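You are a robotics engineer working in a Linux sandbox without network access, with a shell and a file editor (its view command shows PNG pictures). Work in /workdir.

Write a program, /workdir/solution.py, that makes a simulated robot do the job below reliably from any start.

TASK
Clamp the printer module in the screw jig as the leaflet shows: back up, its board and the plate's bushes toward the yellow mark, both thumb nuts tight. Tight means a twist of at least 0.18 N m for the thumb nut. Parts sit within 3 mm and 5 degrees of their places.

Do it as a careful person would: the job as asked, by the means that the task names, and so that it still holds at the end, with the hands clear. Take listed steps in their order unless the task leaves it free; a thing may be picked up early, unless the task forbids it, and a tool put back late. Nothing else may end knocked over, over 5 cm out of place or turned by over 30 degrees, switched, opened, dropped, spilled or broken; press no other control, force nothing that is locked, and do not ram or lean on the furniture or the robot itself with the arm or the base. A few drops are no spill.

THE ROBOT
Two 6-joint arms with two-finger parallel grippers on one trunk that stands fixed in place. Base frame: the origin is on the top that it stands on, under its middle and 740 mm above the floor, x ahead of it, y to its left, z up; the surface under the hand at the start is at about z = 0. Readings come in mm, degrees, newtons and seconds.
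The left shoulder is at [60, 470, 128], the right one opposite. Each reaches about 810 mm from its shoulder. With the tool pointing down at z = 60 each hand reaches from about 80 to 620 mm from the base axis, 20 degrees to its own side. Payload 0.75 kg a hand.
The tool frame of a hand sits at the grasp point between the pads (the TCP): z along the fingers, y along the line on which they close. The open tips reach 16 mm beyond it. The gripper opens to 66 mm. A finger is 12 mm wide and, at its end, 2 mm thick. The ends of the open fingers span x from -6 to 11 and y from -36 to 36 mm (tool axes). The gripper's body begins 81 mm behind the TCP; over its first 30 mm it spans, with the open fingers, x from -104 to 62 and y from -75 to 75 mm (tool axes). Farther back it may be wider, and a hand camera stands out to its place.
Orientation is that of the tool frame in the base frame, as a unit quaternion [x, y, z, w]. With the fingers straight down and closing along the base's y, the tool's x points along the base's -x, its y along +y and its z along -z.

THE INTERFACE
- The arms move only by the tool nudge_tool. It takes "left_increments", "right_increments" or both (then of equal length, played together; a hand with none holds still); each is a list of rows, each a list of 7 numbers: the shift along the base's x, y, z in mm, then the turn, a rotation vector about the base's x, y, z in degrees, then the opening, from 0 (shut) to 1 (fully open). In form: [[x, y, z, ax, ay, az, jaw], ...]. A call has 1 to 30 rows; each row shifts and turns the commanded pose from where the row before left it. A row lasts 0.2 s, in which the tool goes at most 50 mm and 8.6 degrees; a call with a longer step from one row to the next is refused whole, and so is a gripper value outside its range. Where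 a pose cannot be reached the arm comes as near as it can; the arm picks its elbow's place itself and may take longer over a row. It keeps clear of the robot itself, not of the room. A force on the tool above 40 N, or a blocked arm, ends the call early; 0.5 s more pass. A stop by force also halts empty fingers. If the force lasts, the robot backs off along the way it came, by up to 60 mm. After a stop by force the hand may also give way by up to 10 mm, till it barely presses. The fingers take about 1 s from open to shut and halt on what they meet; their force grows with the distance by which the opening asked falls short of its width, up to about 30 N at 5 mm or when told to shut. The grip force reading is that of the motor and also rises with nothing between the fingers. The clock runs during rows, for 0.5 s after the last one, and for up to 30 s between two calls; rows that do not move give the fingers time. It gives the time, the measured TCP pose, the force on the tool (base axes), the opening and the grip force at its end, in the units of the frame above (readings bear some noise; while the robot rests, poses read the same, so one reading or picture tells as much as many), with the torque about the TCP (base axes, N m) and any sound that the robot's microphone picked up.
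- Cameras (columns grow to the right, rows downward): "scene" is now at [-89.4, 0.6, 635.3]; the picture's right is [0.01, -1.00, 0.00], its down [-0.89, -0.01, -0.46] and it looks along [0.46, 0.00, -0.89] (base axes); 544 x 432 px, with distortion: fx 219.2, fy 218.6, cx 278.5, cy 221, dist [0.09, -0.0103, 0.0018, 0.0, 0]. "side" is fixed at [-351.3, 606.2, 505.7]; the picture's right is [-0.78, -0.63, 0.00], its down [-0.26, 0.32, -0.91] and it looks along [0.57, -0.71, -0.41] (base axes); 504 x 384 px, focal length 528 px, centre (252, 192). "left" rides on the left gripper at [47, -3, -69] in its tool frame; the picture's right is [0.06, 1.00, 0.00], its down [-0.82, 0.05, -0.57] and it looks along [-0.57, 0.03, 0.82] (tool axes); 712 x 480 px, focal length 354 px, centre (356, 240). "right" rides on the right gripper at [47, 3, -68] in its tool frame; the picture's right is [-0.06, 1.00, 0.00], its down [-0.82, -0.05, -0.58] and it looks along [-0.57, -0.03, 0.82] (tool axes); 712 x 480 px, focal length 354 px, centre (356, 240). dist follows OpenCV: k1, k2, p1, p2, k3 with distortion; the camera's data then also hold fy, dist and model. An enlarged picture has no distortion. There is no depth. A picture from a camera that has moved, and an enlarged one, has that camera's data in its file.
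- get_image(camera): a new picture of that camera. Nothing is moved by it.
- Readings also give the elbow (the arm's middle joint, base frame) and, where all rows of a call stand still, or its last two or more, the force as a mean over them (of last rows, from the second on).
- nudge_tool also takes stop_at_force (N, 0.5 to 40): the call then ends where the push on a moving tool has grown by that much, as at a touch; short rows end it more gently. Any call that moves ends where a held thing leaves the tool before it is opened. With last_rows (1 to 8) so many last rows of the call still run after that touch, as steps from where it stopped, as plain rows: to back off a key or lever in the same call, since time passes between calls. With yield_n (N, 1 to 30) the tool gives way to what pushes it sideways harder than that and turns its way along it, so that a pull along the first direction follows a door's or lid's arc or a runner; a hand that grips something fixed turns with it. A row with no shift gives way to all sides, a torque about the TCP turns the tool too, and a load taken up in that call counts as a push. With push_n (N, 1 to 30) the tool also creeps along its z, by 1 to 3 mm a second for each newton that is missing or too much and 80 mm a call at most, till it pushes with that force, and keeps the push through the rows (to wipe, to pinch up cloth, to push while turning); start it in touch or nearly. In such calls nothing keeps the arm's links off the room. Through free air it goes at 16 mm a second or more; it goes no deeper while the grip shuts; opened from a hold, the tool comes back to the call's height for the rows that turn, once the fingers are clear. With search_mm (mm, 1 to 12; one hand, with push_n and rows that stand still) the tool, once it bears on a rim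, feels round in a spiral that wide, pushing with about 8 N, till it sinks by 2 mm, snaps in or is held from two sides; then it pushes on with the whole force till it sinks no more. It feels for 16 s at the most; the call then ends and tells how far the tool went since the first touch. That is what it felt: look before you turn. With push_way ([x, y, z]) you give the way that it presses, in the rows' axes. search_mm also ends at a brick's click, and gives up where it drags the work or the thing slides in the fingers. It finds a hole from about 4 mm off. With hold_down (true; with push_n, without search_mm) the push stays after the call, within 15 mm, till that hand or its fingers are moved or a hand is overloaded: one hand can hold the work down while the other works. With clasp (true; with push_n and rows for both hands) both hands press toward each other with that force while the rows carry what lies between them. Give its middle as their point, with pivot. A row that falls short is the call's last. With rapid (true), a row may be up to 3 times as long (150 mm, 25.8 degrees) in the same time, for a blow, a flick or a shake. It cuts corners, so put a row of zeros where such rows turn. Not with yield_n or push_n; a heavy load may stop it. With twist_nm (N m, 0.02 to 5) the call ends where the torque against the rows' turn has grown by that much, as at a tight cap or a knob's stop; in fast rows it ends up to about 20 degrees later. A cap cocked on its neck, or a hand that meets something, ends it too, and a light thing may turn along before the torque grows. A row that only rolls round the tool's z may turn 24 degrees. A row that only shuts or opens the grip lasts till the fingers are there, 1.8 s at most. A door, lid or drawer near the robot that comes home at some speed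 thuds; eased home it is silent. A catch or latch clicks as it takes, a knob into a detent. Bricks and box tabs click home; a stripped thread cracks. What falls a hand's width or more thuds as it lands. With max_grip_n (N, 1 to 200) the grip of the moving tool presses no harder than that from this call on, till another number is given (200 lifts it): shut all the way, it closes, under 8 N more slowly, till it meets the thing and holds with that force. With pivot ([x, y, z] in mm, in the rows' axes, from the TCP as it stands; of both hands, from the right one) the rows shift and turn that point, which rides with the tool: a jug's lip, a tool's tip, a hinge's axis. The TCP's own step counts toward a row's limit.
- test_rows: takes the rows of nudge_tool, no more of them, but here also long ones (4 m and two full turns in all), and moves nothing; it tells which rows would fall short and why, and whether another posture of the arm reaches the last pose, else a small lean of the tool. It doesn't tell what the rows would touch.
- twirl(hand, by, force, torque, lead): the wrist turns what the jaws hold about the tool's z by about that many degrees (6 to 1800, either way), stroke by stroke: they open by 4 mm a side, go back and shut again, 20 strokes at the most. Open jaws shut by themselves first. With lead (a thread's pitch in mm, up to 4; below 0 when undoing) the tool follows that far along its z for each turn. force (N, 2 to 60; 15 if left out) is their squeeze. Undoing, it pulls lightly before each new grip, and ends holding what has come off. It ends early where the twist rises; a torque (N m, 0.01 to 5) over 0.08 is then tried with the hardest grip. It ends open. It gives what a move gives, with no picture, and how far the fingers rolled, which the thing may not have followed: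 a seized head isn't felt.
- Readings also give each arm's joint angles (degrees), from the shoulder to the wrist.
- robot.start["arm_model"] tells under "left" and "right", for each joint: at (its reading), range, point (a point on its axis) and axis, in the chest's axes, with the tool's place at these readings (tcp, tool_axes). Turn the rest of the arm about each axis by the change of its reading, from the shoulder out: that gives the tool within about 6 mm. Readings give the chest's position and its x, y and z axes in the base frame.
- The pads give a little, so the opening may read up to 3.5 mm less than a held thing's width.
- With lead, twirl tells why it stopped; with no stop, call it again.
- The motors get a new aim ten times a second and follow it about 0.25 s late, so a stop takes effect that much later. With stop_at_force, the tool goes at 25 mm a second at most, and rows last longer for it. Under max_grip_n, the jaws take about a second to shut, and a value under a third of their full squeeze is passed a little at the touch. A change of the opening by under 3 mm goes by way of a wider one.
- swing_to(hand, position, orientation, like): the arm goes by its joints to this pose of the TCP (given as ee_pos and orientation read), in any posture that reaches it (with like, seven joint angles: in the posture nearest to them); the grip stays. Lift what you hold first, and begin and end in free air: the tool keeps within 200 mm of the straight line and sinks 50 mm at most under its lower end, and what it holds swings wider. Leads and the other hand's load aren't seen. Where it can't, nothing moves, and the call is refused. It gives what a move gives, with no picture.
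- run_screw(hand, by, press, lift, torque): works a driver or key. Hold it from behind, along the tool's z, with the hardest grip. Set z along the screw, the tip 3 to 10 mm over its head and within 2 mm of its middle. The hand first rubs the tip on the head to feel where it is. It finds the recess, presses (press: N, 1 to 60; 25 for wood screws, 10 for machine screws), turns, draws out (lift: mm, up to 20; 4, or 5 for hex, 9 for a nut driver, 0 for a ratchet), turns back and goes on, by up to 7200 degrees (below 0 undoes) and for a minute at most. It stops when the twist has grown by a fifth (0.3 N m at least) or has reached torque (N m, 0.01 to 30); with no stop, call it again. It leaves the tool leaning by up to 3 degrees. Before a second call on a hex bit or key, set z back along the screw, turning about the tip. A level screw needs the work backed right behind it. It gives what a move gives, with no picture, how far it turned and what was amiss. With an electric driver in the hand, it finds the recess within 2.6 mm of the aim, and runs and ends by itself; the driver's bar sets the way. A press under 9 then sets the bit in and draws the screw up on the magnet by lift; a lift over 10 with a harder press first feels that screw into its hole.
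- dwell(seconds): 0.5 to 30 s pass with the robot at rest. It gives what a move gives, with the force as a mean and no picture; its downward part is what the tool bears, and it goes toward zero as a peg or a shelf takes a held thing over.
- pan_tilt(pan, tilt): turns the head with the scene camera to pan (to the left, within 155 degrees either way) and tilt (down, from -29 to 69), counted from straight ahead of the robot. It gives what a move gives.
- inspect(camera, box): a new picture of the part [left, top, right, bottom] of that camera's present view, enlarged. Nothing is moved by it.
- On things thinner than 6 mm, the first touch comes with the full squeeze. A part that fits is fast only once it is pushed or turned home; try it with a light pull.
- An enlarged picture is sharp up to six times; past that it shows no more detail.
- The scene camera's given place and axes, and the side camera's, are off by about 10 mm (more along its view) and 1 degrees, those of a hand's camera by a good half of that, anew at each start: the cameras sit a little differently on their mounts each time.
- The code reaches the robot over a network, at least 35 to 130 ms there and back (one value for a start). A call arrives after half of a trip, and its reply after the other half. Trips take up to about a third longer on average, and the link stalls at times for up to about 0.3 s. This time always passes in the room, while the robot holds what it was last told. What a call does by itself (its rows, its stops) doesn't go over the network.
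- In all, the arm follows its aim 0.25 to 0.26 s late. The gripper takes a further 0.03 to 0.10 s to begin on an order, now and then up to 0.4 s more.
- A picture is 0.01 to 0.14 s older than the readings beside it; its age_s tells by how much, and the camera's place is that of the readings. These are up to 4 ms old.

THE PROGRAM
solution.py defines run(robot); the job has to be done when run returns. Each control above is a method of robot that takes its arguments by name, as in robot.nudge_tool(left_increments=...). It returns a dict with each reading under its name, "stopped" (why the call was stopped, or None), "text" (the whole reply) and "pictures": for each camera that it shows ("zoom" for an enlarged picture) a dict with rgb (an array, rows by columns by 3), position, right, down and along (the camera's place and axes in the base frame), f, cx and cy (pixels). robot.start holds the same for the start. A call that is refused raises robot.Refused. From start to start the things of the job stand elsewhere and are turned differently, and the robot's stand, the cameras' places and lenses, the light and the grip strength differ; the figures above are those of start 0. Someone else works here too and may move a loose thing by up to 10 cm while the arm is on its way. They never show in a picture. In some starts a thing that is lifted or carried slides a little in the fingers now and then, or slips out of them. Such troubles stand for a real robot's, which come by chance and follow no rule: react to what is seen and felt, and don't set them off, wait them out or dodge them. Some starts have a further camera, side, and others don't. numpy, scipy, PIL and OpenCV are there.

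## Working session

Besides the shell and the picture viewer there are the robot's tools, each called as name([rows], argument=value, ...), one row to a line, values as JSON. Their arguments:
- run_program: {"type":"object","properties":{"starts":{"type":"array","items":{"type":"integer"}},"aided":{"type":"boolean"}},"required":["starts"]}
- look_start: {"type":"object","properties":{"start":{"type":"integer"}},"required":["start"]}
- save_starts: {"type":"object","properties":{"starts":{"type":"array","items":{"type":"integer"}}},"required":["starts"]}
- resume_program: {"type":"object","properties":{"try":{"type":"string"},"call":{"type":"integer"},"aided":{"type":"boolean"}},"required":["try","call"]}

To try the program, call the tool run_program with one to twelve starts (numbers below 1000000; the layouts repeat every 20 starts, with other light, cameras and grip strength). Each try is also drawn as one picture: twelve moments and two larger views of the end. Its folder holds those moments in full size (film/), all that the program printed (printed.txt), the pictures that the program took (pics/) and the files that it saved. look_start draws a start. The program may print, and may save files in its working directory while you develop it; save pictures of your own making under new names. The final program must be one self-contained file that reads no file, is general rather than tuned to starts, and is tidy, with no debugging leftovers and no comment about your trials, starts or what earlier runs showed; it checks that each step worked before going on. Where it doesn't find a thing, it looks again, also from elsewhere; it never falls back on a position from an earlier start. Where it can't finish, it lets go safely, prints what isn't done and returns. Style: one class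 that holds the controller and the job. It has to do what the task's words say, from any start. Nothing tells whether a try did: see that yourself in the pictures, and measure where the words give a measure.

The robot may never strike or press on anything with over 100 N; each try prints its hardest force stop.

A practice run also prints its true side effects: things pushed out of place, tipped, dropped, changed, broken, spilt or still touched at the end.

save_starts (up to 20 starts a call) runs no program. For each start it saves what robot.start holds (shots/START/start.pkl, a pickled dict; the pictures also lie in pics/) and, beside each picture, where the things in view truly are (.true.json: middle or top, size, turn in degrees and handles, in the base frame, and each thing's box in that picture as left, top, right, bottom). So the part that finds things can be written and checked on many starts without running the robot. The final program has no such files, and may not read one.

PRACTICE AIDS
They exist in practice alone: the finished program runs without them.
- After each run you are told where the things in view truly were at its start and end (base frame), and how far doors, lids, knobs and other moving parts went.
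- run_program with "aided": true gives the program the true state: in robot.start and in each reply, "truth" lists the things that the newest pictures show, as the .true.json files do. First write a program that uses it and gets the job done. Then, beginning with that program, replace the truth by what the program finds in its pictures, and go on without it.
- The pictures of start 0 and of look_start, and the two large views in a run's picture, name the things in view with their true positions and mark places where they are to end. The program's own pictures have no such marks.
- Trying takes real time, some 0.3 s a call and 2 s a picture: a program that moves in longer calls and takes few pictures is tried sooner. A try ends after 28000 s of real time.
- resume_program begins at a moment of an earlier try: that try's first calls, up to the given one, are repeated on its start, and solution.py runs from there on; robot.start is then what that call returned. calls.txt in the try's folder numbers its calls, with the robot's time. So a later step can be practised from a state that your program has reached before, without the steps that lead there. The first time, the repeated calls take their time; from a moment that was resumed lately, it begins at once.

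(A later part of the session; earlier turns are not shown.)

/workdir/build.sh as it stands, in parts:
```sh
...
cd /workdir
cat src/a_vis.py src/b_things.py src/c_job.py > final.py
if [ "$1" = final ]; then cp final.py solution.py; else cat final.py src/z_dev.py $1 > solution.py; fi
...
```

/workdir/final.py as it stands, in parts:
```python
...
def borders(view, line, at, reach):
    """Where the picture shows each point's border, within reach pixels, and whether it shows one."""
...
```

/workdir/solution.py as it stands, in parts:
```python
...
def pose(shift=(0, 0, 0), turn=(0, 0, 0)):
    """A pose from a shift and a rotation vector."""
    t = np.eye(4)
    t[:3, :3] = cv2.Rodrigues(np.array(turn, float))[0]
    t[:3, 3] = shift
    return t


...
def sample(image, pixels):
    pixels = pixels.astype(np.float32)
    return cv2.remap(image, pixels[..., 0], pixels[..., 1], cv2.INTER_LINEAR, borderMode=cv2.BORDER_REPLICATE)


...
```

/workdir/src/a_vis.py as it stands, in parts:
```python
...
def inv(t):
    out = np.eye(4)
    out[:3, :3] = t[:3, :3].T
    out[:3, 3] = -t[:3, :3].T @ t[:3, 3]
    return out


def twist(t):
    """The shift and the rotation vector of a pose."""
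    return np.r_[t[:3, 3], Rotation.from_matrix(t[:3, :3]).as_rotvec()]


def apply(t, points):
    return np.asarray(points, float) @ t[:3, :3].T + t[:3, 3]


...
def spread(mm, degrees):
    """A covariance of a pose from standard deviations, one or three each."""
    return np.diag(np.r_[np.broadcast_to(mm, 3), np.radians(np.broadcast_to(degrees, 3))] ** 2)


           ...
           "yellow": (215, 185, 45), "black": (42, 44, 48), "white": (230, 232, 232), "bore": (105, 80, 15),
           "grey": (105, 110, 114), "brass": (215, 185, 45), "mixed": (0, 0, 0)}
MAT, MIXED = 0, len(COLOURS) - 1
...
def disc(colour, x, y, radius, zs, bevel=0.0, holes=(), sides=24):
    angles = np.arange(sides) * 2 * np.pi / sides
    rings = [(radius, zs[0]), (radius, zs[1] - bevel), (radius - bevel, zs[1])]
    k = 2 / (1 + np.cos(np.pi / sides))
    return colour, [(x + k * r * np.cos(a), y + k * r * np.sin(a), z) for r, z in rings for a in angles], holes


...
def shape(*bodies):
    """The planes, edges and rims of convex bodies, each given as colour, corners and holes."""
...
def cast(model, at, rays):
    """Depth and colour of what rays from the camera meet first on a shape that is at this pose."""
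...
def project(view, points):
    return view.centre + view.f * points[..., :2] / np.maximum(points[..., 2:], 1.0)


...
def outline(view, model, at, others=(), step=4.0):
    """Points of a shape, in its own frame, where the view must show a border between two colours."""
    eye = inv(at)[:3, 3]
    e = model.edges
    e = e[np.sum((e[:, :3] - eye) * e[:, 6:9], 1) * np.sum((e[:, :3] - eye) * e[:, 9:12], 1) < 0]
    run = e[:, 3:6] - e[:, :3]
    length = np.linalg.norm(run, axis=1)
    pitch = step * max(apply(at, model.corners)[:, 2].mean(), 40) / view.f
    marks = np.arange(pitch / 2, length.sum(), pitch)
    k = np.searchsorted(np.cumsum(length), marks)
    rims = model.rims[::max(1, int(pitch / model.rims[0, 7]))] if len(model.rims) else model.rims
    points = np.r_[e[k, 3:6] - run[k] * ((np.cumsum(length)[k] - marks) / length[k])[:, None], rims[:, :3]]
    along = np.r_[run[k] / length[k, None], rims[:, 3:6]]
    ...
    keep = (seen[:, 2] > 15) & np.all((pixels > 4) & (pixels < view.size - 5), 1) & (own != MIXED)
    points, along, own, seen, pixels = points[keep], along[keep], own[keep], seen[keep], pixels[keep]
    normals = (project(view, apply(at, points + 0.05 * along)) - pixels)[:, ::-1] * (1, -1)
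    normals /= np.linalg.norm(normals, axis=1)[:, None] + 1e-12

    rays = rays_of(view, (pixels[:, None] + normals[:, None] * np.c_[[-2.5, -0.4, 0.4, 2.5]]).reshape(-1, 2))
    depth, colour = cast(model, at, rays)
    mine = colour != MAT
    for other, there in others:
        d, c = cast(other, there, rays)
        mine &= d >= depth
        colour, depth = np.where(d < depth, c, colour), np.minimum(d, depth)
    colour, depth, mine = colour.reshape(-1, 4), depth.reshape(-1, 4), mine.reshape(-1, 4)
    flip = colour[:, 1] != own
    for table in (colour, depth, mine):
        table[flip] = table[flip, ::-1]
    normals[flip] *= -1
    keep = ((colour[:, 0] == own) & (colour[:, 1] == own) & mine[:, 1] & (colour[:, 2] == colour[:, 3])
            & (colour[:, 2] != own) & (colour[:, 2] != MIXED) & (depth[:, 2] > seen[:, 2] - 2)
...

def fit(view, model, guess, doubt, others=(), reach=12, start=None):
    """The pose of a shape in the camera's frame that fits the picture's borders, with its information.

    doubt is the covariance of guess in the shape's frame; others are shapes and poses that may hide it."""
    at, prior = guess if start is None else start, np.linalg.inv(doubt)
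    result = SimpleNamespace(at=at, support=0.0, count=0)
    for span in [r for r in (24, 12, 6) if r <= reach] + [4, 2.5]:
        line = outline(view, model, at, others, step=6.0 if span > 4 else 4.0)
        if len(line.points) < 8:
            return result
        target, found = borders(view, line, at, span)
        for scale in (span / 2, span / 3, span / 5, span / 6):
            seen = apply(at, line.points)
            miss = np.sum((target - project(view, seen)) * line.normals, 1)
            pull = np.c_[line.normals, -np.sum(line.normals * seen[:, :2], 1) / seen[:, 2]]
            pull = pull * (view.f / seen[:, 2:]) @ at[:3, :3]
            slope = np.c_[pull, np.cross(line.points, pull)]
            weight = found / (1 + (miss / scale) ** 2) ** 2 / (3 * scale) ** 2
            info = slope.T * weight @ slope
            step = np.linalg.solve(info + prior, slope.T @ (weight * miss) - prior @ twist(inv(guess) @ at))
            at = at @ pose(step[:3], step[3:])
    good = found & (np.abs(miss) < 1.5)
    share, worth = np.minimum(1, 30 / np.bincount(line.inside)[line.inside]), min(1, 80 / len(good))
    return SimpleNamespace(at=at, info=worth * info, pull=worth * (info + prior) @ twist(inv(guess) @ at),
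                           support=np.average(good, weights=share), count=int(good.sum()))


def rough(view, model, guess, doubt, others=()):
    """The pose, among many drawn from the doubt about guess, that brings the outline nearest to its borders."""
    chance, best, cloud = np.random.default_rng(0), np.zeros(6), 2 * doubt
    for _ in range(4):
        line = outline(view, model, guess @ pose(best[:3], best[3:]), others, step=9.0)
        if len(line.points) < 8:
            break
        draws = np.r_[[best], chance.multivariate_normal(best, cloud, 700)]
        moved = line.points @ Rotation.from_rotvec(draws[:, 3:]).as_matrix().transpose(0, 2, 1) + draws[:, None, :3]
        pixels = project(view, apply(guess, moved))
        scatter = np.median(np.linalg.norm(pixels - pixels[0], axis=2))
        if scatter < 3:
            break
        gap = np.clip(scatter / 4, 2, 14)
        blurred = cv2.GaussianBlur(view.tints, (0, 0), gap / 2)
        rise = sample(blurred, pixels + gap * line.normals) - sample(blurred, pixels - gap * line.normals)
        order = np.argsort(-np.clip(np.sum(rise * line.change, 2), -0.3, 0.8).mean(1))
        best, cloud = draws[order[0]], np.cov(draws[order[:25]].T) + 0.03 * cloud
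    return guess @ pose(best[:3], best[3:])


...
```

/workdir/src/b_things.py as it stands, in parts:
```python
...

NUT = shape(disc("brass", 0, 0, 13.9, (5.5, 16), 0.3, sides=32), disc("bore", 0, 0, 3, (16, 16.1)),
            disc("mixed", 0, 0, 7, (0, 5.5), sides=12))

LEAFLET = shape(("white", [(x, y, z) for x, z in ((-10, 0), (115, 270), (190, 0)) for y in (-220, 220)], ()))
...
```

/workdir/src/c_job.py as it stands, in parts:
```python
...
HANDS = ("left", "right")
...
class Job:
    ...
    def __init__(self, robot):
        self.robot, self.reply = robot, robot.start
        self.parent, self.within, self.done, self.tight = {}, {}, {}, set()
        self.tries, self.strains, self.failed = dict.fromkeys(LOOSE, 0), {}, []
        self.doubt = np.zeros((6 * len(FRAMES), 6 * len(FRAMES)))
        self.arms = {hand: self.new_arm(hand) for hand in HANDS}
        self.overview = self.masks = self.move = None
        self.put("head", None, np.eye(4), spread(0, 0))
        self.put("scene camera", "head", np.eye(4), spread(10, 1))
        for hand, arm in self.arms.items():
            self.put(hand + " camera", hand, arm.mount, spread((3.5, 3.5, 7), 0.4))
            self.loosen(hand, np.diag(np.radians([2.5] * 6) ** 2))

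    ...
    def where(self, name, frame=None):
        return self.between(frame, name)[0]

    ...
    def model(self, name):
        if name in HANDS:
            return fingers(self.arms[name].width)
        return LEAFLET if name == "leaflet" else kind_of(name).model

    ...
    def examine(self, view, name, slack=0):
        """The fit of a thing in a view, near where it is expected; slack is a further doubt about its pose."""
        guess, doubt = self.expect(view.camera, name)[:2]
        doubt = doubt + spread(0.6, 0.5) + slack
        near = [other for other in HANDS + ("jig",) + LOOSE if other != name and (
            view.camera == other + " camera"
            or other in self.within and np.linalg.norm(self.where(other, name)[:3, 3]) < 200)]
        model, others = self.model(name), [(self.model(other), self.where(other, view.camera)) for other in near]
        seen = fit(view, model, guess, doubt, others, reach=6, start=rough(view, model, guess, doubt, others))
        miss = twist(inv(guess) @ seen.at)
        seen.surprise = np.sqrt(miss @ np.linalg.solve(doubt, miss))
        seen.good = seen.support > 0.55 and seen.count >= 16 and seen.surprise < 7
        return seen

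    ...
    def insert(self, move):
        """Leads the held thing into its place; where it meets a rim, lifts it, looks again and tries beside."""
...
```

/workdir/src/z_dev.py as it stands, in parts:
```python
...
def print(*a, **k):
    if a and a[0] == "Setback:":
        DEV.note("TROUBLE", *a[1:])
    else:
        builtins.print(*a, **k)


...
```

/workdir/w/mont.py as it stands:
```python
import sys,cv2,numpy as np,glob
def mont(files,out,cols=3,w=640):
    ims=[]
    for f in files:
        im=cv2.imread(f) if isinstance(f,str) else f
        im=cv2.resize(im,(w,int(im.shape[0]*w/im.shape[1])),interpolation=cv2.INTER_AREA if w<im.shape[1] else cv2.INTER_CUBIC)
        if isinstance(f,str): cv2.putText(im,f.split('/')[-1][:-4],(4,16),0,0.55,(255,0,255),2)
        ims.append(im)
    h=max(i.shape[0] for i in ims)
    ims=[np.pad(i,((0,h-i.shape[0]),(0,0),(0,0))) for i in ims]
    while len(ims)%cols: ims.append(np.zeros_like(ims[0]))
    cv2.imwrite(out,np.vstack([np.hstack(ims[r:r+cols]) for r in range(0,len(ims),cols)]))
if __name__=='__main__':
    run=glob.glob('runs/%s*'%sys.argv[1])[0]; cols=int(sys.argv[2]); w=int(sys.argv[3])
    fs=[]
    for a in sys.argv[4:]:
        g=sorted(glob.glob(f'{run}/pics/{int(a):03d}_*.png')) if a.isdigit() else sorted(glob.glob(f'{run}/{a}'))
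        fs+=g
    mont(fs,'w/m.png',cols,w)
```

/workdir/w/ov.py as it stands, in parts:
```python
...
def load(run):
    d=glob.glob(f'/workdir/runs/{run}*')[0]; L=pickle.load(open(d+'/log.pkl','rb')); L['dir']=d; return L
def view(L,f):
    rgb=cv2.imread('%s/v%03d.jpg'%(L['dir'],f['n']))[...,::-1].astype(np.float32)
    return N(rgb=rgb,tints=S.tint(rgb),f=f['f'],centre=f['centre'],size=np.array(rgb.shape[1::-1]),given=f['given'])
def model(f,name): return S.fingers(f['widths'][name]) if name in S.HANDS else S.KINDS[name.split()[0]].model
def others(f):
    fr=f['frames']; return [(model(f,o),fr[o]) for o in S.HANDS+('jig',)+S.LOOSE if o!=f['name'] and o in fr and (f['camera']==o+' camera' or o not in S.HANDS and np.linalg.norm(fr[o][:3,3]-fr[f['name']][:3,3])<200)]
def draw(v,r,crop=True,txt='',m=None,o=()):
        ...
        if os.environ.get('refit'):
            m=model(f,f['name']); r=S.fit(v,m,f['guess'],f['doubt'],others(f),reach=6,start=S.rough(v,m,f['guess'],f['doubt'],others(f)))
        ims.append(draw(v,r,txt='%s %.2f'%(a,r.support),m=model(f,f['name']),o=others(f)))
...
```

```bash
cd /workdir && rm -rf src_022 && cp -r src src_022 && python3 - <<'E'
import re
def sub(path, a, b, n=1):
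    s=open(path).read(); assert s.count(a)==n, (a, s.count(a)); open(path,'w').write(s.replace(a,b))
A,B,C='src/a_vis.py','src/b_things.py','src/c_job.py'
sub(A,'"brass": (215, 185, 45)','"brass": (240, 220, 130)')
sub(A,'''    """Points of a shape, in its own frame, where the view must show a border between two colours."""
''','''    """Points of a shape, in its own frame, where the view must show a border between two colours.

    others may hide it: each a shape, its pose, and whether that is given in this shape's frame or the camera's."""
''')
sub(A,'''    for other, there in others:
        d, c = cast(other, there, rays)
''','''    for other, there, rides in others:
        d, c = cast(other, at @ there if rides else there, rays)
''')
sub(A,'''def fit(view, model, guess, doubt, others=(), reach=12, start=None):
    """The pose of a shape in the camera's frame that fits the picture's borders, with its information.

    doubt is the covariance of guess in the shape's frame; others are shapes and poses that may hide it."""
    at, prior = guess if start is None else start, np.linalg.inv(doubt)
    result = SimpleNamespace(at=at, support=0.0, count=0)
    for span in [r for r in (24, 12, 6) if r <= reach] + [4, 2.5]:
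        line = outline(view, model, at, others, step=6.0 if span > 4 else 4.0)
        if len(line.points) < 8:
            return result
''','''def slopes(view, line, at):
    """How far each point's border moves across itself in the picture with each motion of the shape."""
    seen = apply(at, line.points)
    pull = np.c_[line.normals, -np.sum(line.normals * seen[:, :2], 1) / seen[:, 2]]
    pull = pull * (view.f / seen[:, 2:]) @ at[:3, :3]
    return np.c_[pull, np.cross(line.points, pull)]


def fit(view, model, guess, doubt, others):
    """The pose of a shape in the camera's frame that fits the picture's borders, with its information.

    doubt is the covariance of guess in the shape's frame."""
    at, prior = rough(view, model, guess, doubt, others), np.linalg.inv(doubt)
    for span in (6, 4, 2.5):
        line = outline(view, model, at, others, step=6.0 if span > 4 else 4.0)
        if len(line.points) < 8:
            return SimpleNamespace(at=at, support=0.0, count=0)
''')
sub(A,'''            seen = apply(at, line.points)
            miss = np.sum((target - project(view, seen)) * line.normals, 1)
            pull = np.c_[line.normals, -np.sum(line.normals * seen[:, :2], 1) / seen[:, 2]]
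            pull = pull * (view.f / seen[:, 2:]) @ at[:3, :3]
            slope = np.c_[pull, np.cross(line.points, pull)]
''','''            miss = np.sum((target - project(view, apply(at, line.points))) * line.normals, 1)
            slope = slopes(view, line, at)
''')
sub(A,'def rough(view, model, guess, doubt, others=()):','def rough(view, model, guess, doubt, others):')
sub(C,'''        model, others = self.model(name), [(self.model(other), self.where(other, view.camera)) for other in near]
        seen = fit(view, model, guess, doubt, others, reach=6, start=rough(view, model, guess, doubt, others))
''','''        resting = [other for other in self.within if self.parent[other] not in HANDS and view.camera != "scene camera"]
        frames = {other: name if name in resting and other in resting else view.camera for other in near}
        others = [(self.model(other), self.where(other, frame), frame == name) for other, frame in frames.items()]
        seen = fit(view, self.model(name), guess, doubt, others)
''')
sub(C,'spread(10, 1))','spread((9, 9, 15), 0.8))')
sub(B,'''NUT = shape(disc("brass", 0, 0, 13.9, (5.5, 16), 0.3, sides=32), disc("bore", 0, 0, 3, (16, 16.1)),
            disc("mixed", 0, 0, 7, (0, 5.5), sides=12))''','''NUT = shape(disc("brass", 0, 0, 13.9, (5.5, 16), 0.3, sides=32), disc("bore", 0, 0, 3, (16, 16.1)),
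            disc("mixed", 0, 0, 7, (0.2, 5.5), sides=12), disc("brass", 0, 0, 6.8, (0.1, 0.2), sides=12),
            disc("bore", 0, 0, 3, (0, 0.1)))''')
sub('w/ov.py','''    fr=f['frames']; return [(model(f,o),fr[o]) for o in''','''    fr=f['frames']; rest=lambda o: rides and o not in S.HANDS and f['parent'][o] not in S.HANDS and f['camera']!='scene camera'
    return [(model(f,o),S.inv(fr[f['name']])@fr[o],True) if rest(o) and rest(f['name']) else (model(f,o),fr[o],False) for o in''')
sub('w/ov.py','def others(f):','def others(f,rides=True):')
sub('w/ov.py',"others(f),reach=6,start=S.rough(v,m,f['guess'],f['doubt'],others(f)))","others(f))")
sub('w/ov.py',"r=S.fit(v,m,f['guess'],f['doubt'],","r=S.fit(v,m,f['guess'],f['doubt']+S.spread(.6,.5),")
E
./build.sh
cat > w/refit.py <<'E'
"""usage: refit.py RUNGLOB name [minsd]: refits hand-camera fits with the present code"""
import sys,glob; sys.path.insert(0,'w'); sys.path.insert(0,'.')
from ov import *
np.set_printoptions(precision=1,suppress=True,linewidth=170)
old,new=[],[]
for d in sorted(glob.glob('runs/'+sys.argv[1])):
    try: L=load(d[5:])
    except Exception: continue
    seen=set()
    for f in L['fits']:
        if not f['name'].startswith(sys.argv[2]) or (f['camera']=='scene camera')!=bool(os.environ.get('scene')) or f['n'] in seen: continue
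        seen.add(f['n']); sd=np.sqrt(np.diag(f['doubt']))[:3]
        if sd.max()<float(sys.argv[3]): continue
        v=view(L,f); D=f['doubt']+S.spread(.6,.5); r=S.fit(v,model(f,f['name']),f['guess'],D,others(f))
        a,b=f['seen'].support,r.support; old.append(a); new.append(b)
        if abs(a-b)>0.12 or (b<0.7 and r.count): print(d[5:],f['n'],'sd',sd,'old %.2f %d new %.2f %d'%(a,f['seen'].count,b,r.count),S.twist(S.inv(f['guess'])@r.at)[:3])
old,new=np.array(old),np.array(new); print(len(old),'mean',old.mean(),new.mean(),'good',(old>.55).mean(),(new>.55).mean())
E
python3 w/refit.py '022*' jig 1.5 > w/o1.txt & python3 w/refit.py '022*' nut 1.5 | tail -40; wait; tail -40 w/o1.txt
```

```text
022_start117 338 sd [4.9 5.3 4.6] old 0.44 21 new 0.41 19 [-0.  -6.6 -3.8]
022_start117 348 sd [6.5 7.6 6.4] old 0.44 21 new 0.44 21 [ 2.5 -6.2 -4.2]
022_start117 358 sd [7.9 9.1 7.7] old 0.41 19 new 0.43 20 [-5.   4.  -4.1]
022_start117 368 sd [10.5  9.1  8.9] old 0.44 21 new 0.42 20 [ 6.3  2.3 -4.6]
022_start117 378 sd [10.6 11.3  9.9] old 0.40 19 new 0.43 20 [-5.8  2.  -4.6]
022_start117 388 sd [11.8 12.2 10.8] old 0.40 19 new 0.62 31 [ 6.9 -1.6 -4.5]
022_start117 398 sd [13.1 12.7 11.7] old 0.48 23 new 0.65 33 [-1.8 -7.  -2.9]
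022_start117 408 sd [13.9 13.8 12.3] old 0.68 35 new 0.82 42 [-7.4  1.3 -2.2]
022_start117 418 sd [1.5 1.6 1.6] old 0.72 103 new 0.68 95 [0.3 0.1 0.2]
022_start119 286 sd [1.6 1.4 1.5] old 0.80 113 new 0.67 97 [ 0.6 -0.4 -0.4]
022_start126 266 sd [1.7 1.7 1.7] old 0.68 103 new 0.63 92 [ 0.1 -1.3 -0.9]
022_start138 310 sd [1.2 1.3 1.5] old 0.69 86 new 0.70 85 [-0.2  0.   0.1]
022_start138 316 sd [1.6 1.7 1.7] old 0.61 91 new 0.64 96 [-0.8 -0.4 -0.5]
022_start138 340 sd [1.6 1.6 1.7] old 0.58 93 new 0.64 98 [ 0.7 -0.8 -0.4]
022_start157 252 sd [5.1 5.3 4.7] old 0.02 1 new 0.50 24 [ 4.3 -2.7 -3.2]
022_start157 262 sd [7.7 6.5 6.4] old 0.32 14 new 0.63 30 [ 4.2  2.7 -3.5]
022_start157 272 sd [9.2 7.9 7.8] old 0.35 16 new 0.63 31 [-3.9 -3.5 -3.3]
022_start157 282 sd [10.6  9.   8.9] old 0.61 29 new 0.84 40 [-4.3 -3.5 -4.2]
022_start157 306 sd [7.1 6.9 6.4] old 0.46 24 new 0.64 33 [-3.7 -0.  -4.1]
022_start157 316 sd [9.1 8.6 8. ] old 0.63 33 new 0.77 41 [-3.3  0.5 -2.5]
022_start157 328 sd [1.5 1.6 1.6] old 0.55 83 new 0.53 80 [ 0.7 -0.1  0.1]
022_start157 342 sd [6.  6.1 5.6] old 0.41 21 new 0.80 41 [-0.  -0.4  0.3]
022_start157 356 sd [8.1 8.3 7.7] old 0.67 34 new 0.81 42 [-0.8  0.2 -0.9]
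022_start157 360 sd [1.4 1.4 1.5] old 0.64 75 new 0.60 70 [-0.  -0.3 -0.4]
022_start157 379 sd [7.1 7.3 6.6] old 0.41 22 new 0.60 33 [-0.4 -0.5  0.6]
022_start157 389 sd [8.9 9.2 8.4] old 0.32 17 new 0.69 37 [0.2 0.1 0.7]
022_start157 399 sd [10.5 10.6 10. ] old 0.52 26 new 0.87 44 [ 0.3  0.3 -0.1]
022_start157 401 sd [2.  2.  2.9] old 0.65 53 new 0.68 54 [ 0.2 -0.1 -0.8]
022_start157 403 sd [1.4 1.4 1.6] old 0.58 68 new 0.63 72 [-0.1  0.4 -1. ]
022_start157 411 sd [1.6 1.6 1.6] old 0.52 80 new 0.50 75 [-0.3  0.2  0.3]
022_start157 433 sd [7.7 7.8 7.1] old 0.42 21 new 0.77 40 [-0.1  0.9  1.9]
116 mean 0.8006986024301168 0.8251348775930696 good 0.8448275862068966 0.9310344827586207
022_start100 138 sd [3.8 4.  4.1] old 0.58 70 new 0.67 82 [-1.8  5.4  2. ]
022_start100 140 sd [2.2 2.5 2.8] old 0.41 90 new 0.96 162 [-2.3  5.3 -4.3]
022_start100 142 sd [2.7 3.  3.4] old 0.88 91 new 0.65 69 [ 0.3  3.  -4.8]
022_start100 278 sd [3.7 3.8 3.9] old 0.71 98 new 0.84 101 [-2.8 -3.3 -1.7]
022_start103 195 sd [4.  4.3 4.5] old 0.77 151 new 0.54 67 [-0.6 -4.5 -1. ]
022_start105 173 sd [4.5 4.5 4.7] old 0.55 114 new 0.10 30 [ 6.3 21.6  2.6]
022_start105 331 sd [1.4 1.6 1.7] old 0.76 159 new 0.95 156 [0.7 0.6 1.3]
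022_start114 222 sd [1.7 1.7 1.8] old 0.71 60 new 0.66 59 [ 0.3 -0.8 -1.5]
022_start117 70 sd [2.1 2.6 2.8] old 0.67 92 new 0.67 92 [-0.2 -2.8 -0.2]
022_start117 186 sd [2.2 2.1 2.3] old 0.58 131 new 0.44 107 [ 3.8 -0.1 -2.7]
022_start117 319 sd [1.5 1.8 2. ] old 0.65 133 new 1.00 137 [0.2 0.9 0.6]
022_start119 129 sd [5.3 4.7 4.4] old 0.00 0 new 0.80 8 [ 4.4 -0.3 -3.5]
022_start119 246 sd [5.  4.9 4.3] old 0.79 50 new 0.49 62 [ 4.2  1.2 -2.4]
022_start126 92 sd [1.7 2.1 2.5] old 0.71 129 new 0.65 126 [-0.7 -0.1  1.5]
022_start136 238 sd [2.3 2.5 3.5] old 0.33 50 new 0.32 50 [-0.9  3.5 -3.1]
022_start136 240 sd [2.6 3.1 3.6] old 0.41 15 new 0.42 16 [-0.1  2.2  1.3]
022_start136 337 sd [3.3 3.9 3.9] old 0.42 31 new 0.54 34 [3.  2.9 4.1]
022_start136 384 sd [1.7 1.8 1.8] old 0.70 58 new 0.68 59 [ 0.6 -0.2 -0.2]
022_start138 151 sd [1.8 1.9 2. ] old 0.61 55 new 0.62 55 [-0.4 -0.1 -0.4]
022_start152 142 sd [1.8 1.8 1.8] old 0.69 62 new 0.64 57 [ 0.8  0.6 -0.4]
402 mean 0.8815871480109377 0.8835431160276128 good 0.9427860696517413 0.9378109452736318
```

```bash
cd /workdir && cat > w/ovm.py <<'E'
"""usage: ovm.py cols width RUN:n:name ...  refits, uncropped"""
import sys; sys.path.insert(0,'w'); sys.path.insert(0,'.')
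from ov import *
ims=[]
for a in sys.argv[3:]:
    run,n,name=a.split(':'); L=load(run); f=[f for f in L['fits'] if f['n']==int(n) and f['name'].startswith(name)][0]; v=view(L,f)
    m=model(f,f['name']); r=S.fit(v,m,f['guess'],f['doubt']+S.spread(.6,.5),others(f))
    o=others(f); line=S.outline(v,m,r.at,o); t,found=S.borders(v,line,r.at,2.5); px=S.project(v,S.apply(r.at,line.points))
    im=np.ascontiguousarray(v.rgb[...,::-1]).astype(np.uint8)
    for p,ok in zip(px,found&(np.linalg.norm(t-px,axis=1)<1.5)): cv2.circle(im,tuple(np.round(p*16).astype(int).tolist()),24,(0,255,0) if ok else (255,0,255),-1,cv2.LINE_AA,4)
    cv2.putText(im,'%s %.2f'%(a[9:],r.support),(5,470),0,0.8,(255,0,255),2); ims.append(im)
mont(ims,'w/m.png',int(sys.argv[1]),int(sys.argv[2]))
E
python3 w/ovm.py 3 640 022_start100:138:jig 022_start100:142:jig 022_start103:195:jig 022_start105:173:jig 022_start117:186:jig 022_start119:246:jig 022_start136:238:jig 022_start136:337:jig 022_start117:70:jig
```

```text
(no output)
```

View /workdir/w/m.png

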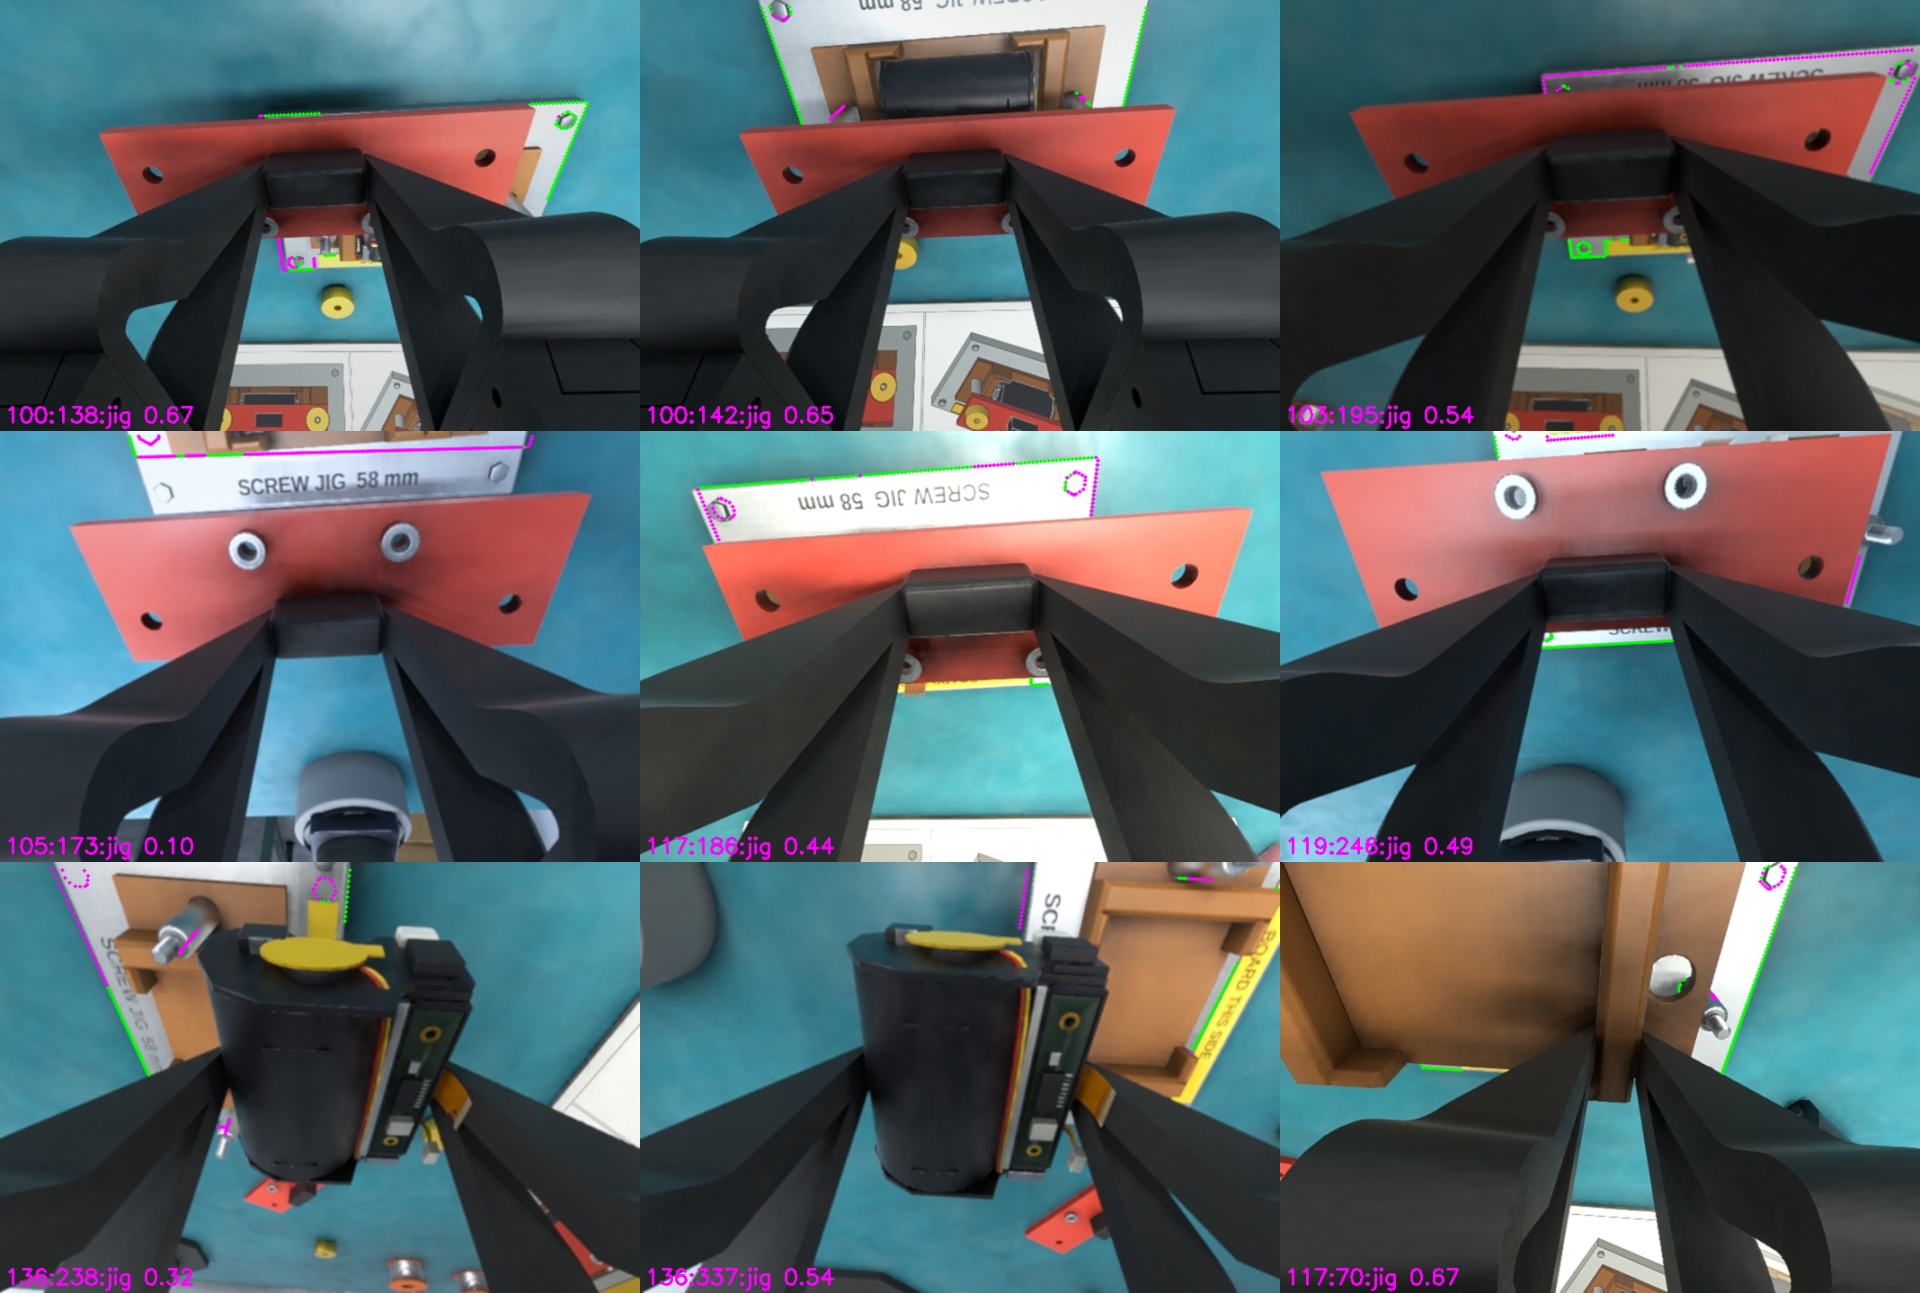

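```bash
cd /workdir && cat > w/bench_make.py <<'E'
import sys,glob; sys.path.insert(0,'w'); sys.path.insert(0,'.')
from ov import *
cases=[]
for d in sorted(glob.glob('runs/01[78]_*')+glob.glob('runs/022_*')):
    try: L=load(d[5:])
    except Exception: continue
    seen=set()
    for f in L['fits']:
        if f['camera']=='scene camera' or f['name'] in S.HANDS or (f['n'],f['name']) in seen: continue
        seen.add((f['n'],f['name'])); sd=np.sqrt(np.diag(f['doubt']))[:3]
        if sd.max()<2.4: continue
        f=dict(f); f['dir']=d; f['truth']=None; cases.append(f)
pickle.dump(cases,open('w/bench.pkl','wb')); import collections; print(collections.Counter(f['name'] for f in cases))
E
python3 w/bench_make.py
cat > w/bench.py <<'E'
"""usage: bench.py variant ... ; results cached in w/bench_res/"""
import sys,glob,time; sys.path.insert(0,'w'); sys.path.insert(0,'.')
os_=__import__('os'); os_.environ['OMP_NUM_THREADS']=os_.environ['OPENBLAS_NUM_THREADS']='1'
from ov import *
import variants
from multiprocessing import Pool
cv2.setNumThreads(1)
cases=pickle.load(open('w/bench.pkl','rb')); os.makedirs('w/bench_res',exist_ok=True)
def one(a):
    k,vs=a; f=cases[k]; v=view(dict(dir=f['dir']),f); out=[]; m,o=model(f,f['name']),others(f)
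    for name in vs:
        t=time.time(); r=eval('variants.'+name)(v,m,f['guess'],f['doubt']+S.spread(.6,.5),o); out.append((r.support,r.count,r.at,time.time()-t))
    return out
if __name__=='__main__':
    vs=[v for v in sys.argv[1:] if not os.path.exists('w/bench_res/'+v)]
    if vs:
        with Pool(2) as p: R=p.map(one,[(k,vs) for k in range(len(cases))],chunksize=8)
        for i,v in enumerate(vs): pickle.dump([r[i] for r in R],open('w/bench_res/'+v,'wb'))
    A={os.path.basename(p):pickle.load(open(p,'rb')) for p in glob.glob('w/bench_res/*')}
    ref=[max((r[k] for r in A.values()),key=lambda r:r[0]**2*r[1]) for k in range(len(cases))]
    for v in sys.argv[1:]:
        s=''
        for grp in ('jig','other'):
            K=[k for k,f in enumerate(cases) if (f['name']=='jig')==(grp=='jig') and ref[k][0]>0.7 and ref[k][1]>=30]
            wrong=[k for k in K if A[v][k][0]<ref[k][0]-0.1 and np.linalg.norm((S.inv(ref[k][2])@A[v][k][2])[:3,3])>1]
            s+=' | %s %d: wrong %d (taken %d) sup %.3f'%(grp,len(K),len(wrong),sum(A[v][k][0]>.55 and A[v][k][1]>=16 for k in wrong),np.mean([A[v][k][0] for k in K]))
            if os.environ.get('show'): print([cases[k]['dir'][5:]+':%d:%s'%(cases[k]['n'],cases[k]['name'][:3]) for k in wrong])
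        print(v,s,'t %.2f'%np.mean([r[3] for r in A[v]]))
E
cat > w/variants.py <<'E'
import solution as S, numpy as np, cv2
from solution import *
def base(): return S.fit
def V(n=700,it=4,elite=25,gapk=4,stop=3,perp=0,hi=0.8,bal=0,infl=2,keep=0.03,seed=0,spans=(6,4,2.5),mean=0,prior=0,step=9.0):
    def rough(view, model, guess, doubt, others):
        chance, best, cloud = np.random.default_rng(seed), np.zeros(6), infl * doubt
        P=np.linalg.inv(doubt)
        for _ in range(it):
            at=guess @ pose(best[:3], best[3:])
            line = outline(view, model, at, others, step=step)
            if len(line.points) < 8: break
            draws = np.r_[[best], chance.multivariate_normal(best, cloud, n)]
            moved = line.points @ Rotation.from_rotvec(draws[:, 3:]).as_matrix().transpose(0, 2, 1) + draws[:, None, :3]
            pixels = project(view, apply(guess, moved))
            scatter = np.median(np.linalg.norm(pixels - pixels[0], axis=2))
            if scatter < stop: break
            gap = np.clip(scatter / gapk, 2, 14)
            blurred = cv2.GaussianBlur(view.tints, (0, 0), gap / 2)
            rise = sample(blurred, pixels + gap * line.normals) - sample(blurred, pixels - gap * line.normals)
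            along=np.sum(rise * line.change, 2)
            if perp:
                tot=np.sum(rise**2,2)*np.sum(line.change**2,1)
                along=along-perp*np.sqrt(np.maximum(tot-along**2,0))
            w=np.ones(len(line.points))
            if bal:
                J=slopes(view,line,at); w=np.sum(J@np.linalg.inv(J.T@J+P*25)*J,1)**bal
            sc=np.clip(along, -0.3, hi)@w/w.sum()-prior*np.sum(draws@P*draws,1)
            order = np.argsort(-sc)
            best, cloud = draws[order[:mean or 1]].mean(0), np.cov(draws[order[:elite]].T) + keep * cloud
        return guess @ pose(best[:3], best[3:])
    def fit(view, model, guess, doubt, others):
        old=S.rough; S.rough=rough
        try: return S.fit(view,model,guess,doubt,others)
        finally: S.rough=old
    return fit
E
time python3 w/bench.py 'V()' 'V(seed=1)' 'V(n=1500,it=7,elite=50)' 'V(it=7,prior=0.004)' 'V(it=7,prior=0.004,perp=0.5)' 'V(it=7,prior=0.004,bal=0.5)'
```

```text
Counter({'jig': 322, 'nut 1': 75, 'module': 56, 'nut 2': 55, 'nest': 54, 'plate': 50})
V()  | jig 297: wrong 6 (taken 4) sup 0.921 | other 274: wrong 5 (taken 0) sup 0.903 t 0.14
V(seed=1)  | jig 297: wrong 7 (taken 7) sup 0.923 | other 274: wrong 5 (taken 1) sup 0.905 t 0.13
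V(n=1500,it=7,elite=50)  | jig 297: wrong 8 (taken 8) sup 0.920 | other 274: wrong 5 (taken 0) sup 0.903 t 0.19
V(it=7,prior=0.004)  | jig 297: wrong 6 (taken 5) sup 0.923 | other 274: wrong 0 (taken 0) sup 0.916 t 0.14
V(it=7,prior=0.004,perp=0.5)  | jig 297: wrong 7 (taken 7) sup 0.921 | other 274: wrong 1 (taken 0) sup 0.913 t 0.14
V(it=7,prior=0.004,bal=0.5)  | jig 297: wrong 10 (taken 9) sup 0.919 | other 274: wrong 0 (taken 0) sup 0.916 t 0.14
real	4m43.685s
user	8m54.814s
sys	0m7.824s
```

```bash
cd /workdir && cat >> w/variants.py <<'E'
def M(k=3,ok=0.85,**kw):
    fs=[V(seed=s,**kw) for s in range(k)]
    def fit(*a):
        best=None
        for f in fs:
            r=f(*a)
            if best is None or r.support**2*r.count>best.support**2*best.count: best=r
            if best.support>ok: break
        return best
    return fit
E
time show=1 python3 w/bench.py 'V(it=7,prior=0.004)' 'V(it=7,prior=0.002,stop=1.5,hi=1.0)' 'V(it=7,prior=0.002,stop=1.5,gapk=2.5)' 'V(it=8,prior=0.002,stop=1.5,keep=0.1,elite=40)' 'M(it=7,prior=0.002,stop=2)' 'V(it=7,prior=0.002,stop=1.5,infl=4)' | grep -v "^\[\]"
```

```text
['017_start21:149:jig', '017_start21:202:jig', '022_start114:42:jig', '022_start119:131:jig', '022_start119:168:jig', '022_start119:195:jig', '022_start119:246:jig', '022_start136:337:jig']
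V(it=7,prior=0.004)  | jig 300: wrong 8 (taken 6) sup 0.920 | other 274: wrong 0 (taken 0) sup 0.916 t 0.14
['017_start21:149:jig', '017_start21:202:jig', '017_start39:158:jig', '022_start119:131:jig', '022_start119:168:jig', '022_start119:246:jig', '022_start157:39:jig']
['017_start21:127:mod', '017_start22:301:mod', '022_start114:129:mod', '022_start114:165:mod']
V(it=7,prior=0.002,stop=1.5,hi=1.0)  | jig 300: wrong 7 (taken 7) sup 0.919 | other 274: wrong 4 (taken 0) sup 0.906 t 0.17
['017_start21:202:jig', '017_start24:205:jig', '022_start114:42:jig', '022_start119:168:jig', '022_start119:195:jig', '022_start119:246:jig', '022_start136:337:jig']
['017_start21:127:mod', '017_start22:301:mod', '022_start114:129:mod', '022_start114:165:mod']
V(it=7,prior=0.002,stop=1.5,gapk=2.5)  | jig 300: wrong 7 (taken 6) sup 0.922 | other 274: wrong 4 (taken 0) sup 0.905 t 0.17
['017_start21:202:jig', '022_start114:42:jig', '022_start119:131:jig', '022_start119:168:jig', '022_start119:195:jig', '022_start119:246:jig', '022_start136:337:jig', '022_start157:39:jig']
['022_start114:129:mod', '022_start114:165:mod']
V(it=8,prior=0.002,stop=1.5,keep=0.1,elite=40)  | jig 300: wrong 8 (taken 6) sup 0.920 | other 274: wrong 2 (taken 1) sup 0.914 t 0.20
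['022_start114:218:jig', '022_start119:168:jig', '022_start119:246:jig', '022_start136:337:jig', '022_start157:39:jig']
['017_start22:301:mod', '022_start114:165:mod']
M(it=7,prior=0.002,stop=2)  | jig 300: wrong 5 (taken 5) sup 0.922 | other 274: wrong 2 (taken 0) sup 0.913 t 0.22
['022_start114:42:jig', '022_start119:168:jig', '022_start119:246:jig', '022_start136:337:jig', '022_start157:39:jig']
['017_start21:127:mod', '018_start37:111:mod', '022_start114:129:mod', '022_start114:165:mod']
V(it=7,prior=0.002,stop=1.5,infl=4)  | jig 300: wrong 5 (taken 3) sup 0.920 | other 274: wrong 4 (taken 0) sup 0.905 t 0.19
real	5m6.410s
user	9m30.176s
sys	0m11.126s
```

```bash
cd /workdir && cat > w/look.py <<'E'
import sys; sys.path.insert(0,'w'); sys.path.insert(0,'.')
from ov import *
np.set_printoptions(precision=2,suppress=True,linewidth=170)
for a in sys.argv[1:]:
    run,n=a.split(':'); L=load(run); f=[f for f in L['fits'] if f['n']==int(n) and f['name']=='jig'][0]; v=view(L,f); o=others(f)
    J=f['frames']['jig']; print(a,'camera in jig',S.inv(J)[:3,3])
    for up in (0,40):
      for reach in (0,40,80,120):
        row=[]
        for k in range(8 if reach else 1):
            ac=reach*np.array([np.cos(k*np.pi/4),np.sin(k*np.pi/4),0])+(0,0,up); r=[];c=[]
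            for d in ((0,0,0),(5,5,0),(-5,-5,0)):
                at=J@S.pose(-ac+d); line=S.outline(v,S.JIG,at,o,step=12); s=S.slopes(v,line,at)
                P=np.linalg.inv(s.T@s/9+np.linalg.inv(S.spread((5,5,3),(.7,.7,2))))
                r.append(np.sqrt(P[0,0]+P[1,1]+P[5,5]*58**2)); c.append(len(s))
            row.append('%4.1f/%4.1f(%2d)'%(r[0],max(r),c[0]))
        print(up,'%3d'%reach,' '.join(row))
E
python3 w/look.py 022_start119:133 022_start100:142 022_start136:240 022_start136:43
```

```text
022_start119:133 camera in jig [  0.81  37.72 167.79]
0   0  5.8/ 5.8( 2)
0  40  5.9/ 5.9( 3)  1.6/ 5.6(27)  5.7/ 5.7(18)  1.1/ 5.6(26)  5.6/ 5.6( 2)  3.6/ 3.6( 3)  3.2/ 5.7( 9)  3.5/ 3.5( 7)
0  80  1.9/ 1.9(18)  0.8/ 0.9(56)  5.9/ 6.1(15)  0.8/ 0.8(56)  3.3/ 3.3( 9)  3.2/ 3.2(11)  3.5/ 3.6(13)  3.2/ 3.2(19)
0 120  5.6/ 5.6( 2)  0.9/ 0.9(50)  2.1/ 2.4(21)  1.1/ 1.1(40)  5.6/ 5.8( 1)  5.7/ 5.8( 2)  7.4/ 7.4( 0)  1.2/ 5.0( 6)
40   0  5.7/ 5.7( 2)
40  40  5.5/ 5.6( 3)  1.0/ 2.0(14)  5.5/ 5.5(16)  3.3/ 3.4( 8)  5.6/ 5.7( 2)  5.6/ 5.6( 2)  5.5/ 5.6( 4)  2.9/ 2.9( 6)
40  80  3.0/ 5.6(15)  2.9/ 3.0(23)  5.7/ 5.7(18)  3.0/ 3.0(21)  2.9/ 5.2(14)  5.6/ 5.6( 2)  3.5/ 3.5(10)  5.6/ 5.6( 4)
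40 120  2.4/ 2.4(21)  1.4/ 2.6(38)  2.5/ 3.4(20)  1.1/ 1.2(40)  2.9/ 3.2(10)  1.7/ 7.4(22)  7.4/ 7.4( 0)  1.3/ 2.7(49)
022_start100:142 camera in jig [ -4.68 -48.45 183.26]
0   0  0.8/ 0.9(31)
0  40  0.8/ 0.8(45)  0.8/ 0.8(42)  0.7/ 0.7(62)  0.9/ 1.0(32)  0.8/ 1.0(44)  0.5/ 0.5(55)  0.6/ 0.6(48)  0.5/ 0.6(65)
0  80  1.1/ 1.1(42)  0.5/ 0.6(90)  0.5/ 0.5(87)  0.5/ 0.5(93)  1.0/ 1.0(44)  0.7/ 0.8(67)  7.4/ 7.4( 0)  0.7/ 0.8(69)
0 120  1.3/ 1.6(16)  1.1/ 2.8(39)  7.4/ 7.4( 0)  0.5/ 0.6(65)  1.0/ 1.1(29)  1.0/ 1.1(44)  4.2/ 6.6( 5)  1.0/ 1.0(42)
40   0  0.9/ 1.0(31)
40  40  1.1/ 1.3(29)  0.7/ 0.9(55)  0.7/ 0.7(70)  0.8/ 1.5(47)  1.7/ 1.7(29)  0.6/ 0.6(50)  0.7/ 0.7(45)  0.6/ 0.6(50)
40  80  1.1/ 1.1(45)  0.6/ 0.6(69)  0.6/ 0.6(68)  0.6/ 0.6(73)  1.1/ 1.1(42)  0.9/ 1.0(38)  7.4/ 7.4( 0)  0.8/ 0.9(48)
40 120  1.1/ 1.1(35)  0.7/ 0.7(36)  7.4/ 7.4( 0)  0.6/ 0.6(66)  1.1/ 1.1(38)  1.6/ 1.6(26)  4.1/ 4.8( 5)  1.5/ 1.5(30)
022_start136:240 camera in jig [-63.41  -2.47 154.95]
0   0  5.1/ 5.3(27)
0  40  2.3/ 5.3(31)  1.6/ 1.7(46)  5.1/ 5.1(29)  0.9/ 1.2(37)  0.8/ 0.9(34)  1.4/ 2.4(19)  5.2/ 5.2(16)  1.8/ 2.1(28)
0  80  1.8/ 2.1(42)  1.1/ 1.2(62)  2.2/ 2.4(42)  0.7/ 0.8(55)  1.7/ 5.8(23)  0.7/ 0.9(53)  2.5/ 3.1(25)  1.1/ 1.4(45)
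0 120  0.8/ 1.8(94)  0.8/ 0.9(80)  1.9/ 1.9(53)  1.4/ 1.4(47)  2.6/ 3.6(36)  1.2/ 1.2(41)  2.6/ 2.6(28)  0.9/ 1.0(71)
40   0  5.3/ 5.3(10)
40  40  5.3/ 5.3(13)  1.8/ 1.9(34)  2.0/ 2.2(37)  2.5/ 5.1(25)  2.7/ 2.7(13)  2.8/ 3.1(11)  5.3/ 5.3(11)  5.3/ 5.3(12)
40  80  0.9/ 1.3(39)  1.4/ 1.9(44)  1.9/ 2.1(49)  1.1/ 1.4(35)  1.7/ 1.7(22)  1.5/ 1.5(26)  2.1/ 2.3(33)  2.1/ 2.1(32)
40 120  3.7/ 7.4( 5)  0.9/ 1.0(68)  1.6/ 2.1(65)  1.3/ 1.3(47)  7.4/ 7.4( 0)  1.8/ 2.1(35)  2.0/ 2.2(45)  0.9/ 1.0(69)
022_start136:43 camera in jig [ 36.21 -18.06 173.38]
0   0  7.4/ 7.4( 0)
0  40  7.4/ 7.4( 0)  7.4/ 7.4( 0)  3.3/ 3.3(12)  1.9/ 1.9(35)  1.5/ 1.5(42)  1.2/ 1.4(32)  4.2/ 4.2( 2)  7.4/ 7.4( 0)
0  80  7.4/ 7.4( 0)  7.4/ 7.4( 0)  7.4/ 7.4( 0)  2.2/ 2.3(38)  1.4/ 1.5(62)  1.5/ 1.6(42)  1.4/ 3.1(22)  4.7/ 4.7( 5)
0 120  7.4/ 7.4( 0)  7.4/ 7.4( 0)  7.4/ 7.4( 0)  3.4/ 3.4(24)  1.6/ 1.6(55)  2.3/ 2.3(34)  3.0/ 3.1(22)  7.4/ 7.4( 0)
40   0  5.5/ 5.6( 5)
40  40  7.4/ 7.4( 0)  7.4/ 7.4( 0)  3.4/ 3.7(12)  2.0/ 2.1(24)  2.2/ 2.2(26)  1.6/ 1.9(26)  5.5/ 5.5( 4)  7.4/ 7.4( 0)
40  80  7.4/ 7.4( 0)  7.4/ 7.4( 0)  7.4/ 7.4( 0)  2.5/ 2.8(28)  1.7/ 1.7(46)  1.9/ 1.9(29)  1.6/ 2.6(23)  7.4/ 7.4( 0)
40 120  7.4/ 7.4( 0)  7.4/ 7.4( 0)  7.4/ 7.4( 0)  2.5/ 3.4(27)  1.7/ 1.8(50)  2.0/ 2.1(34)  2.8/ 3.1(21)  6.2/ 6.2( 2)
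```

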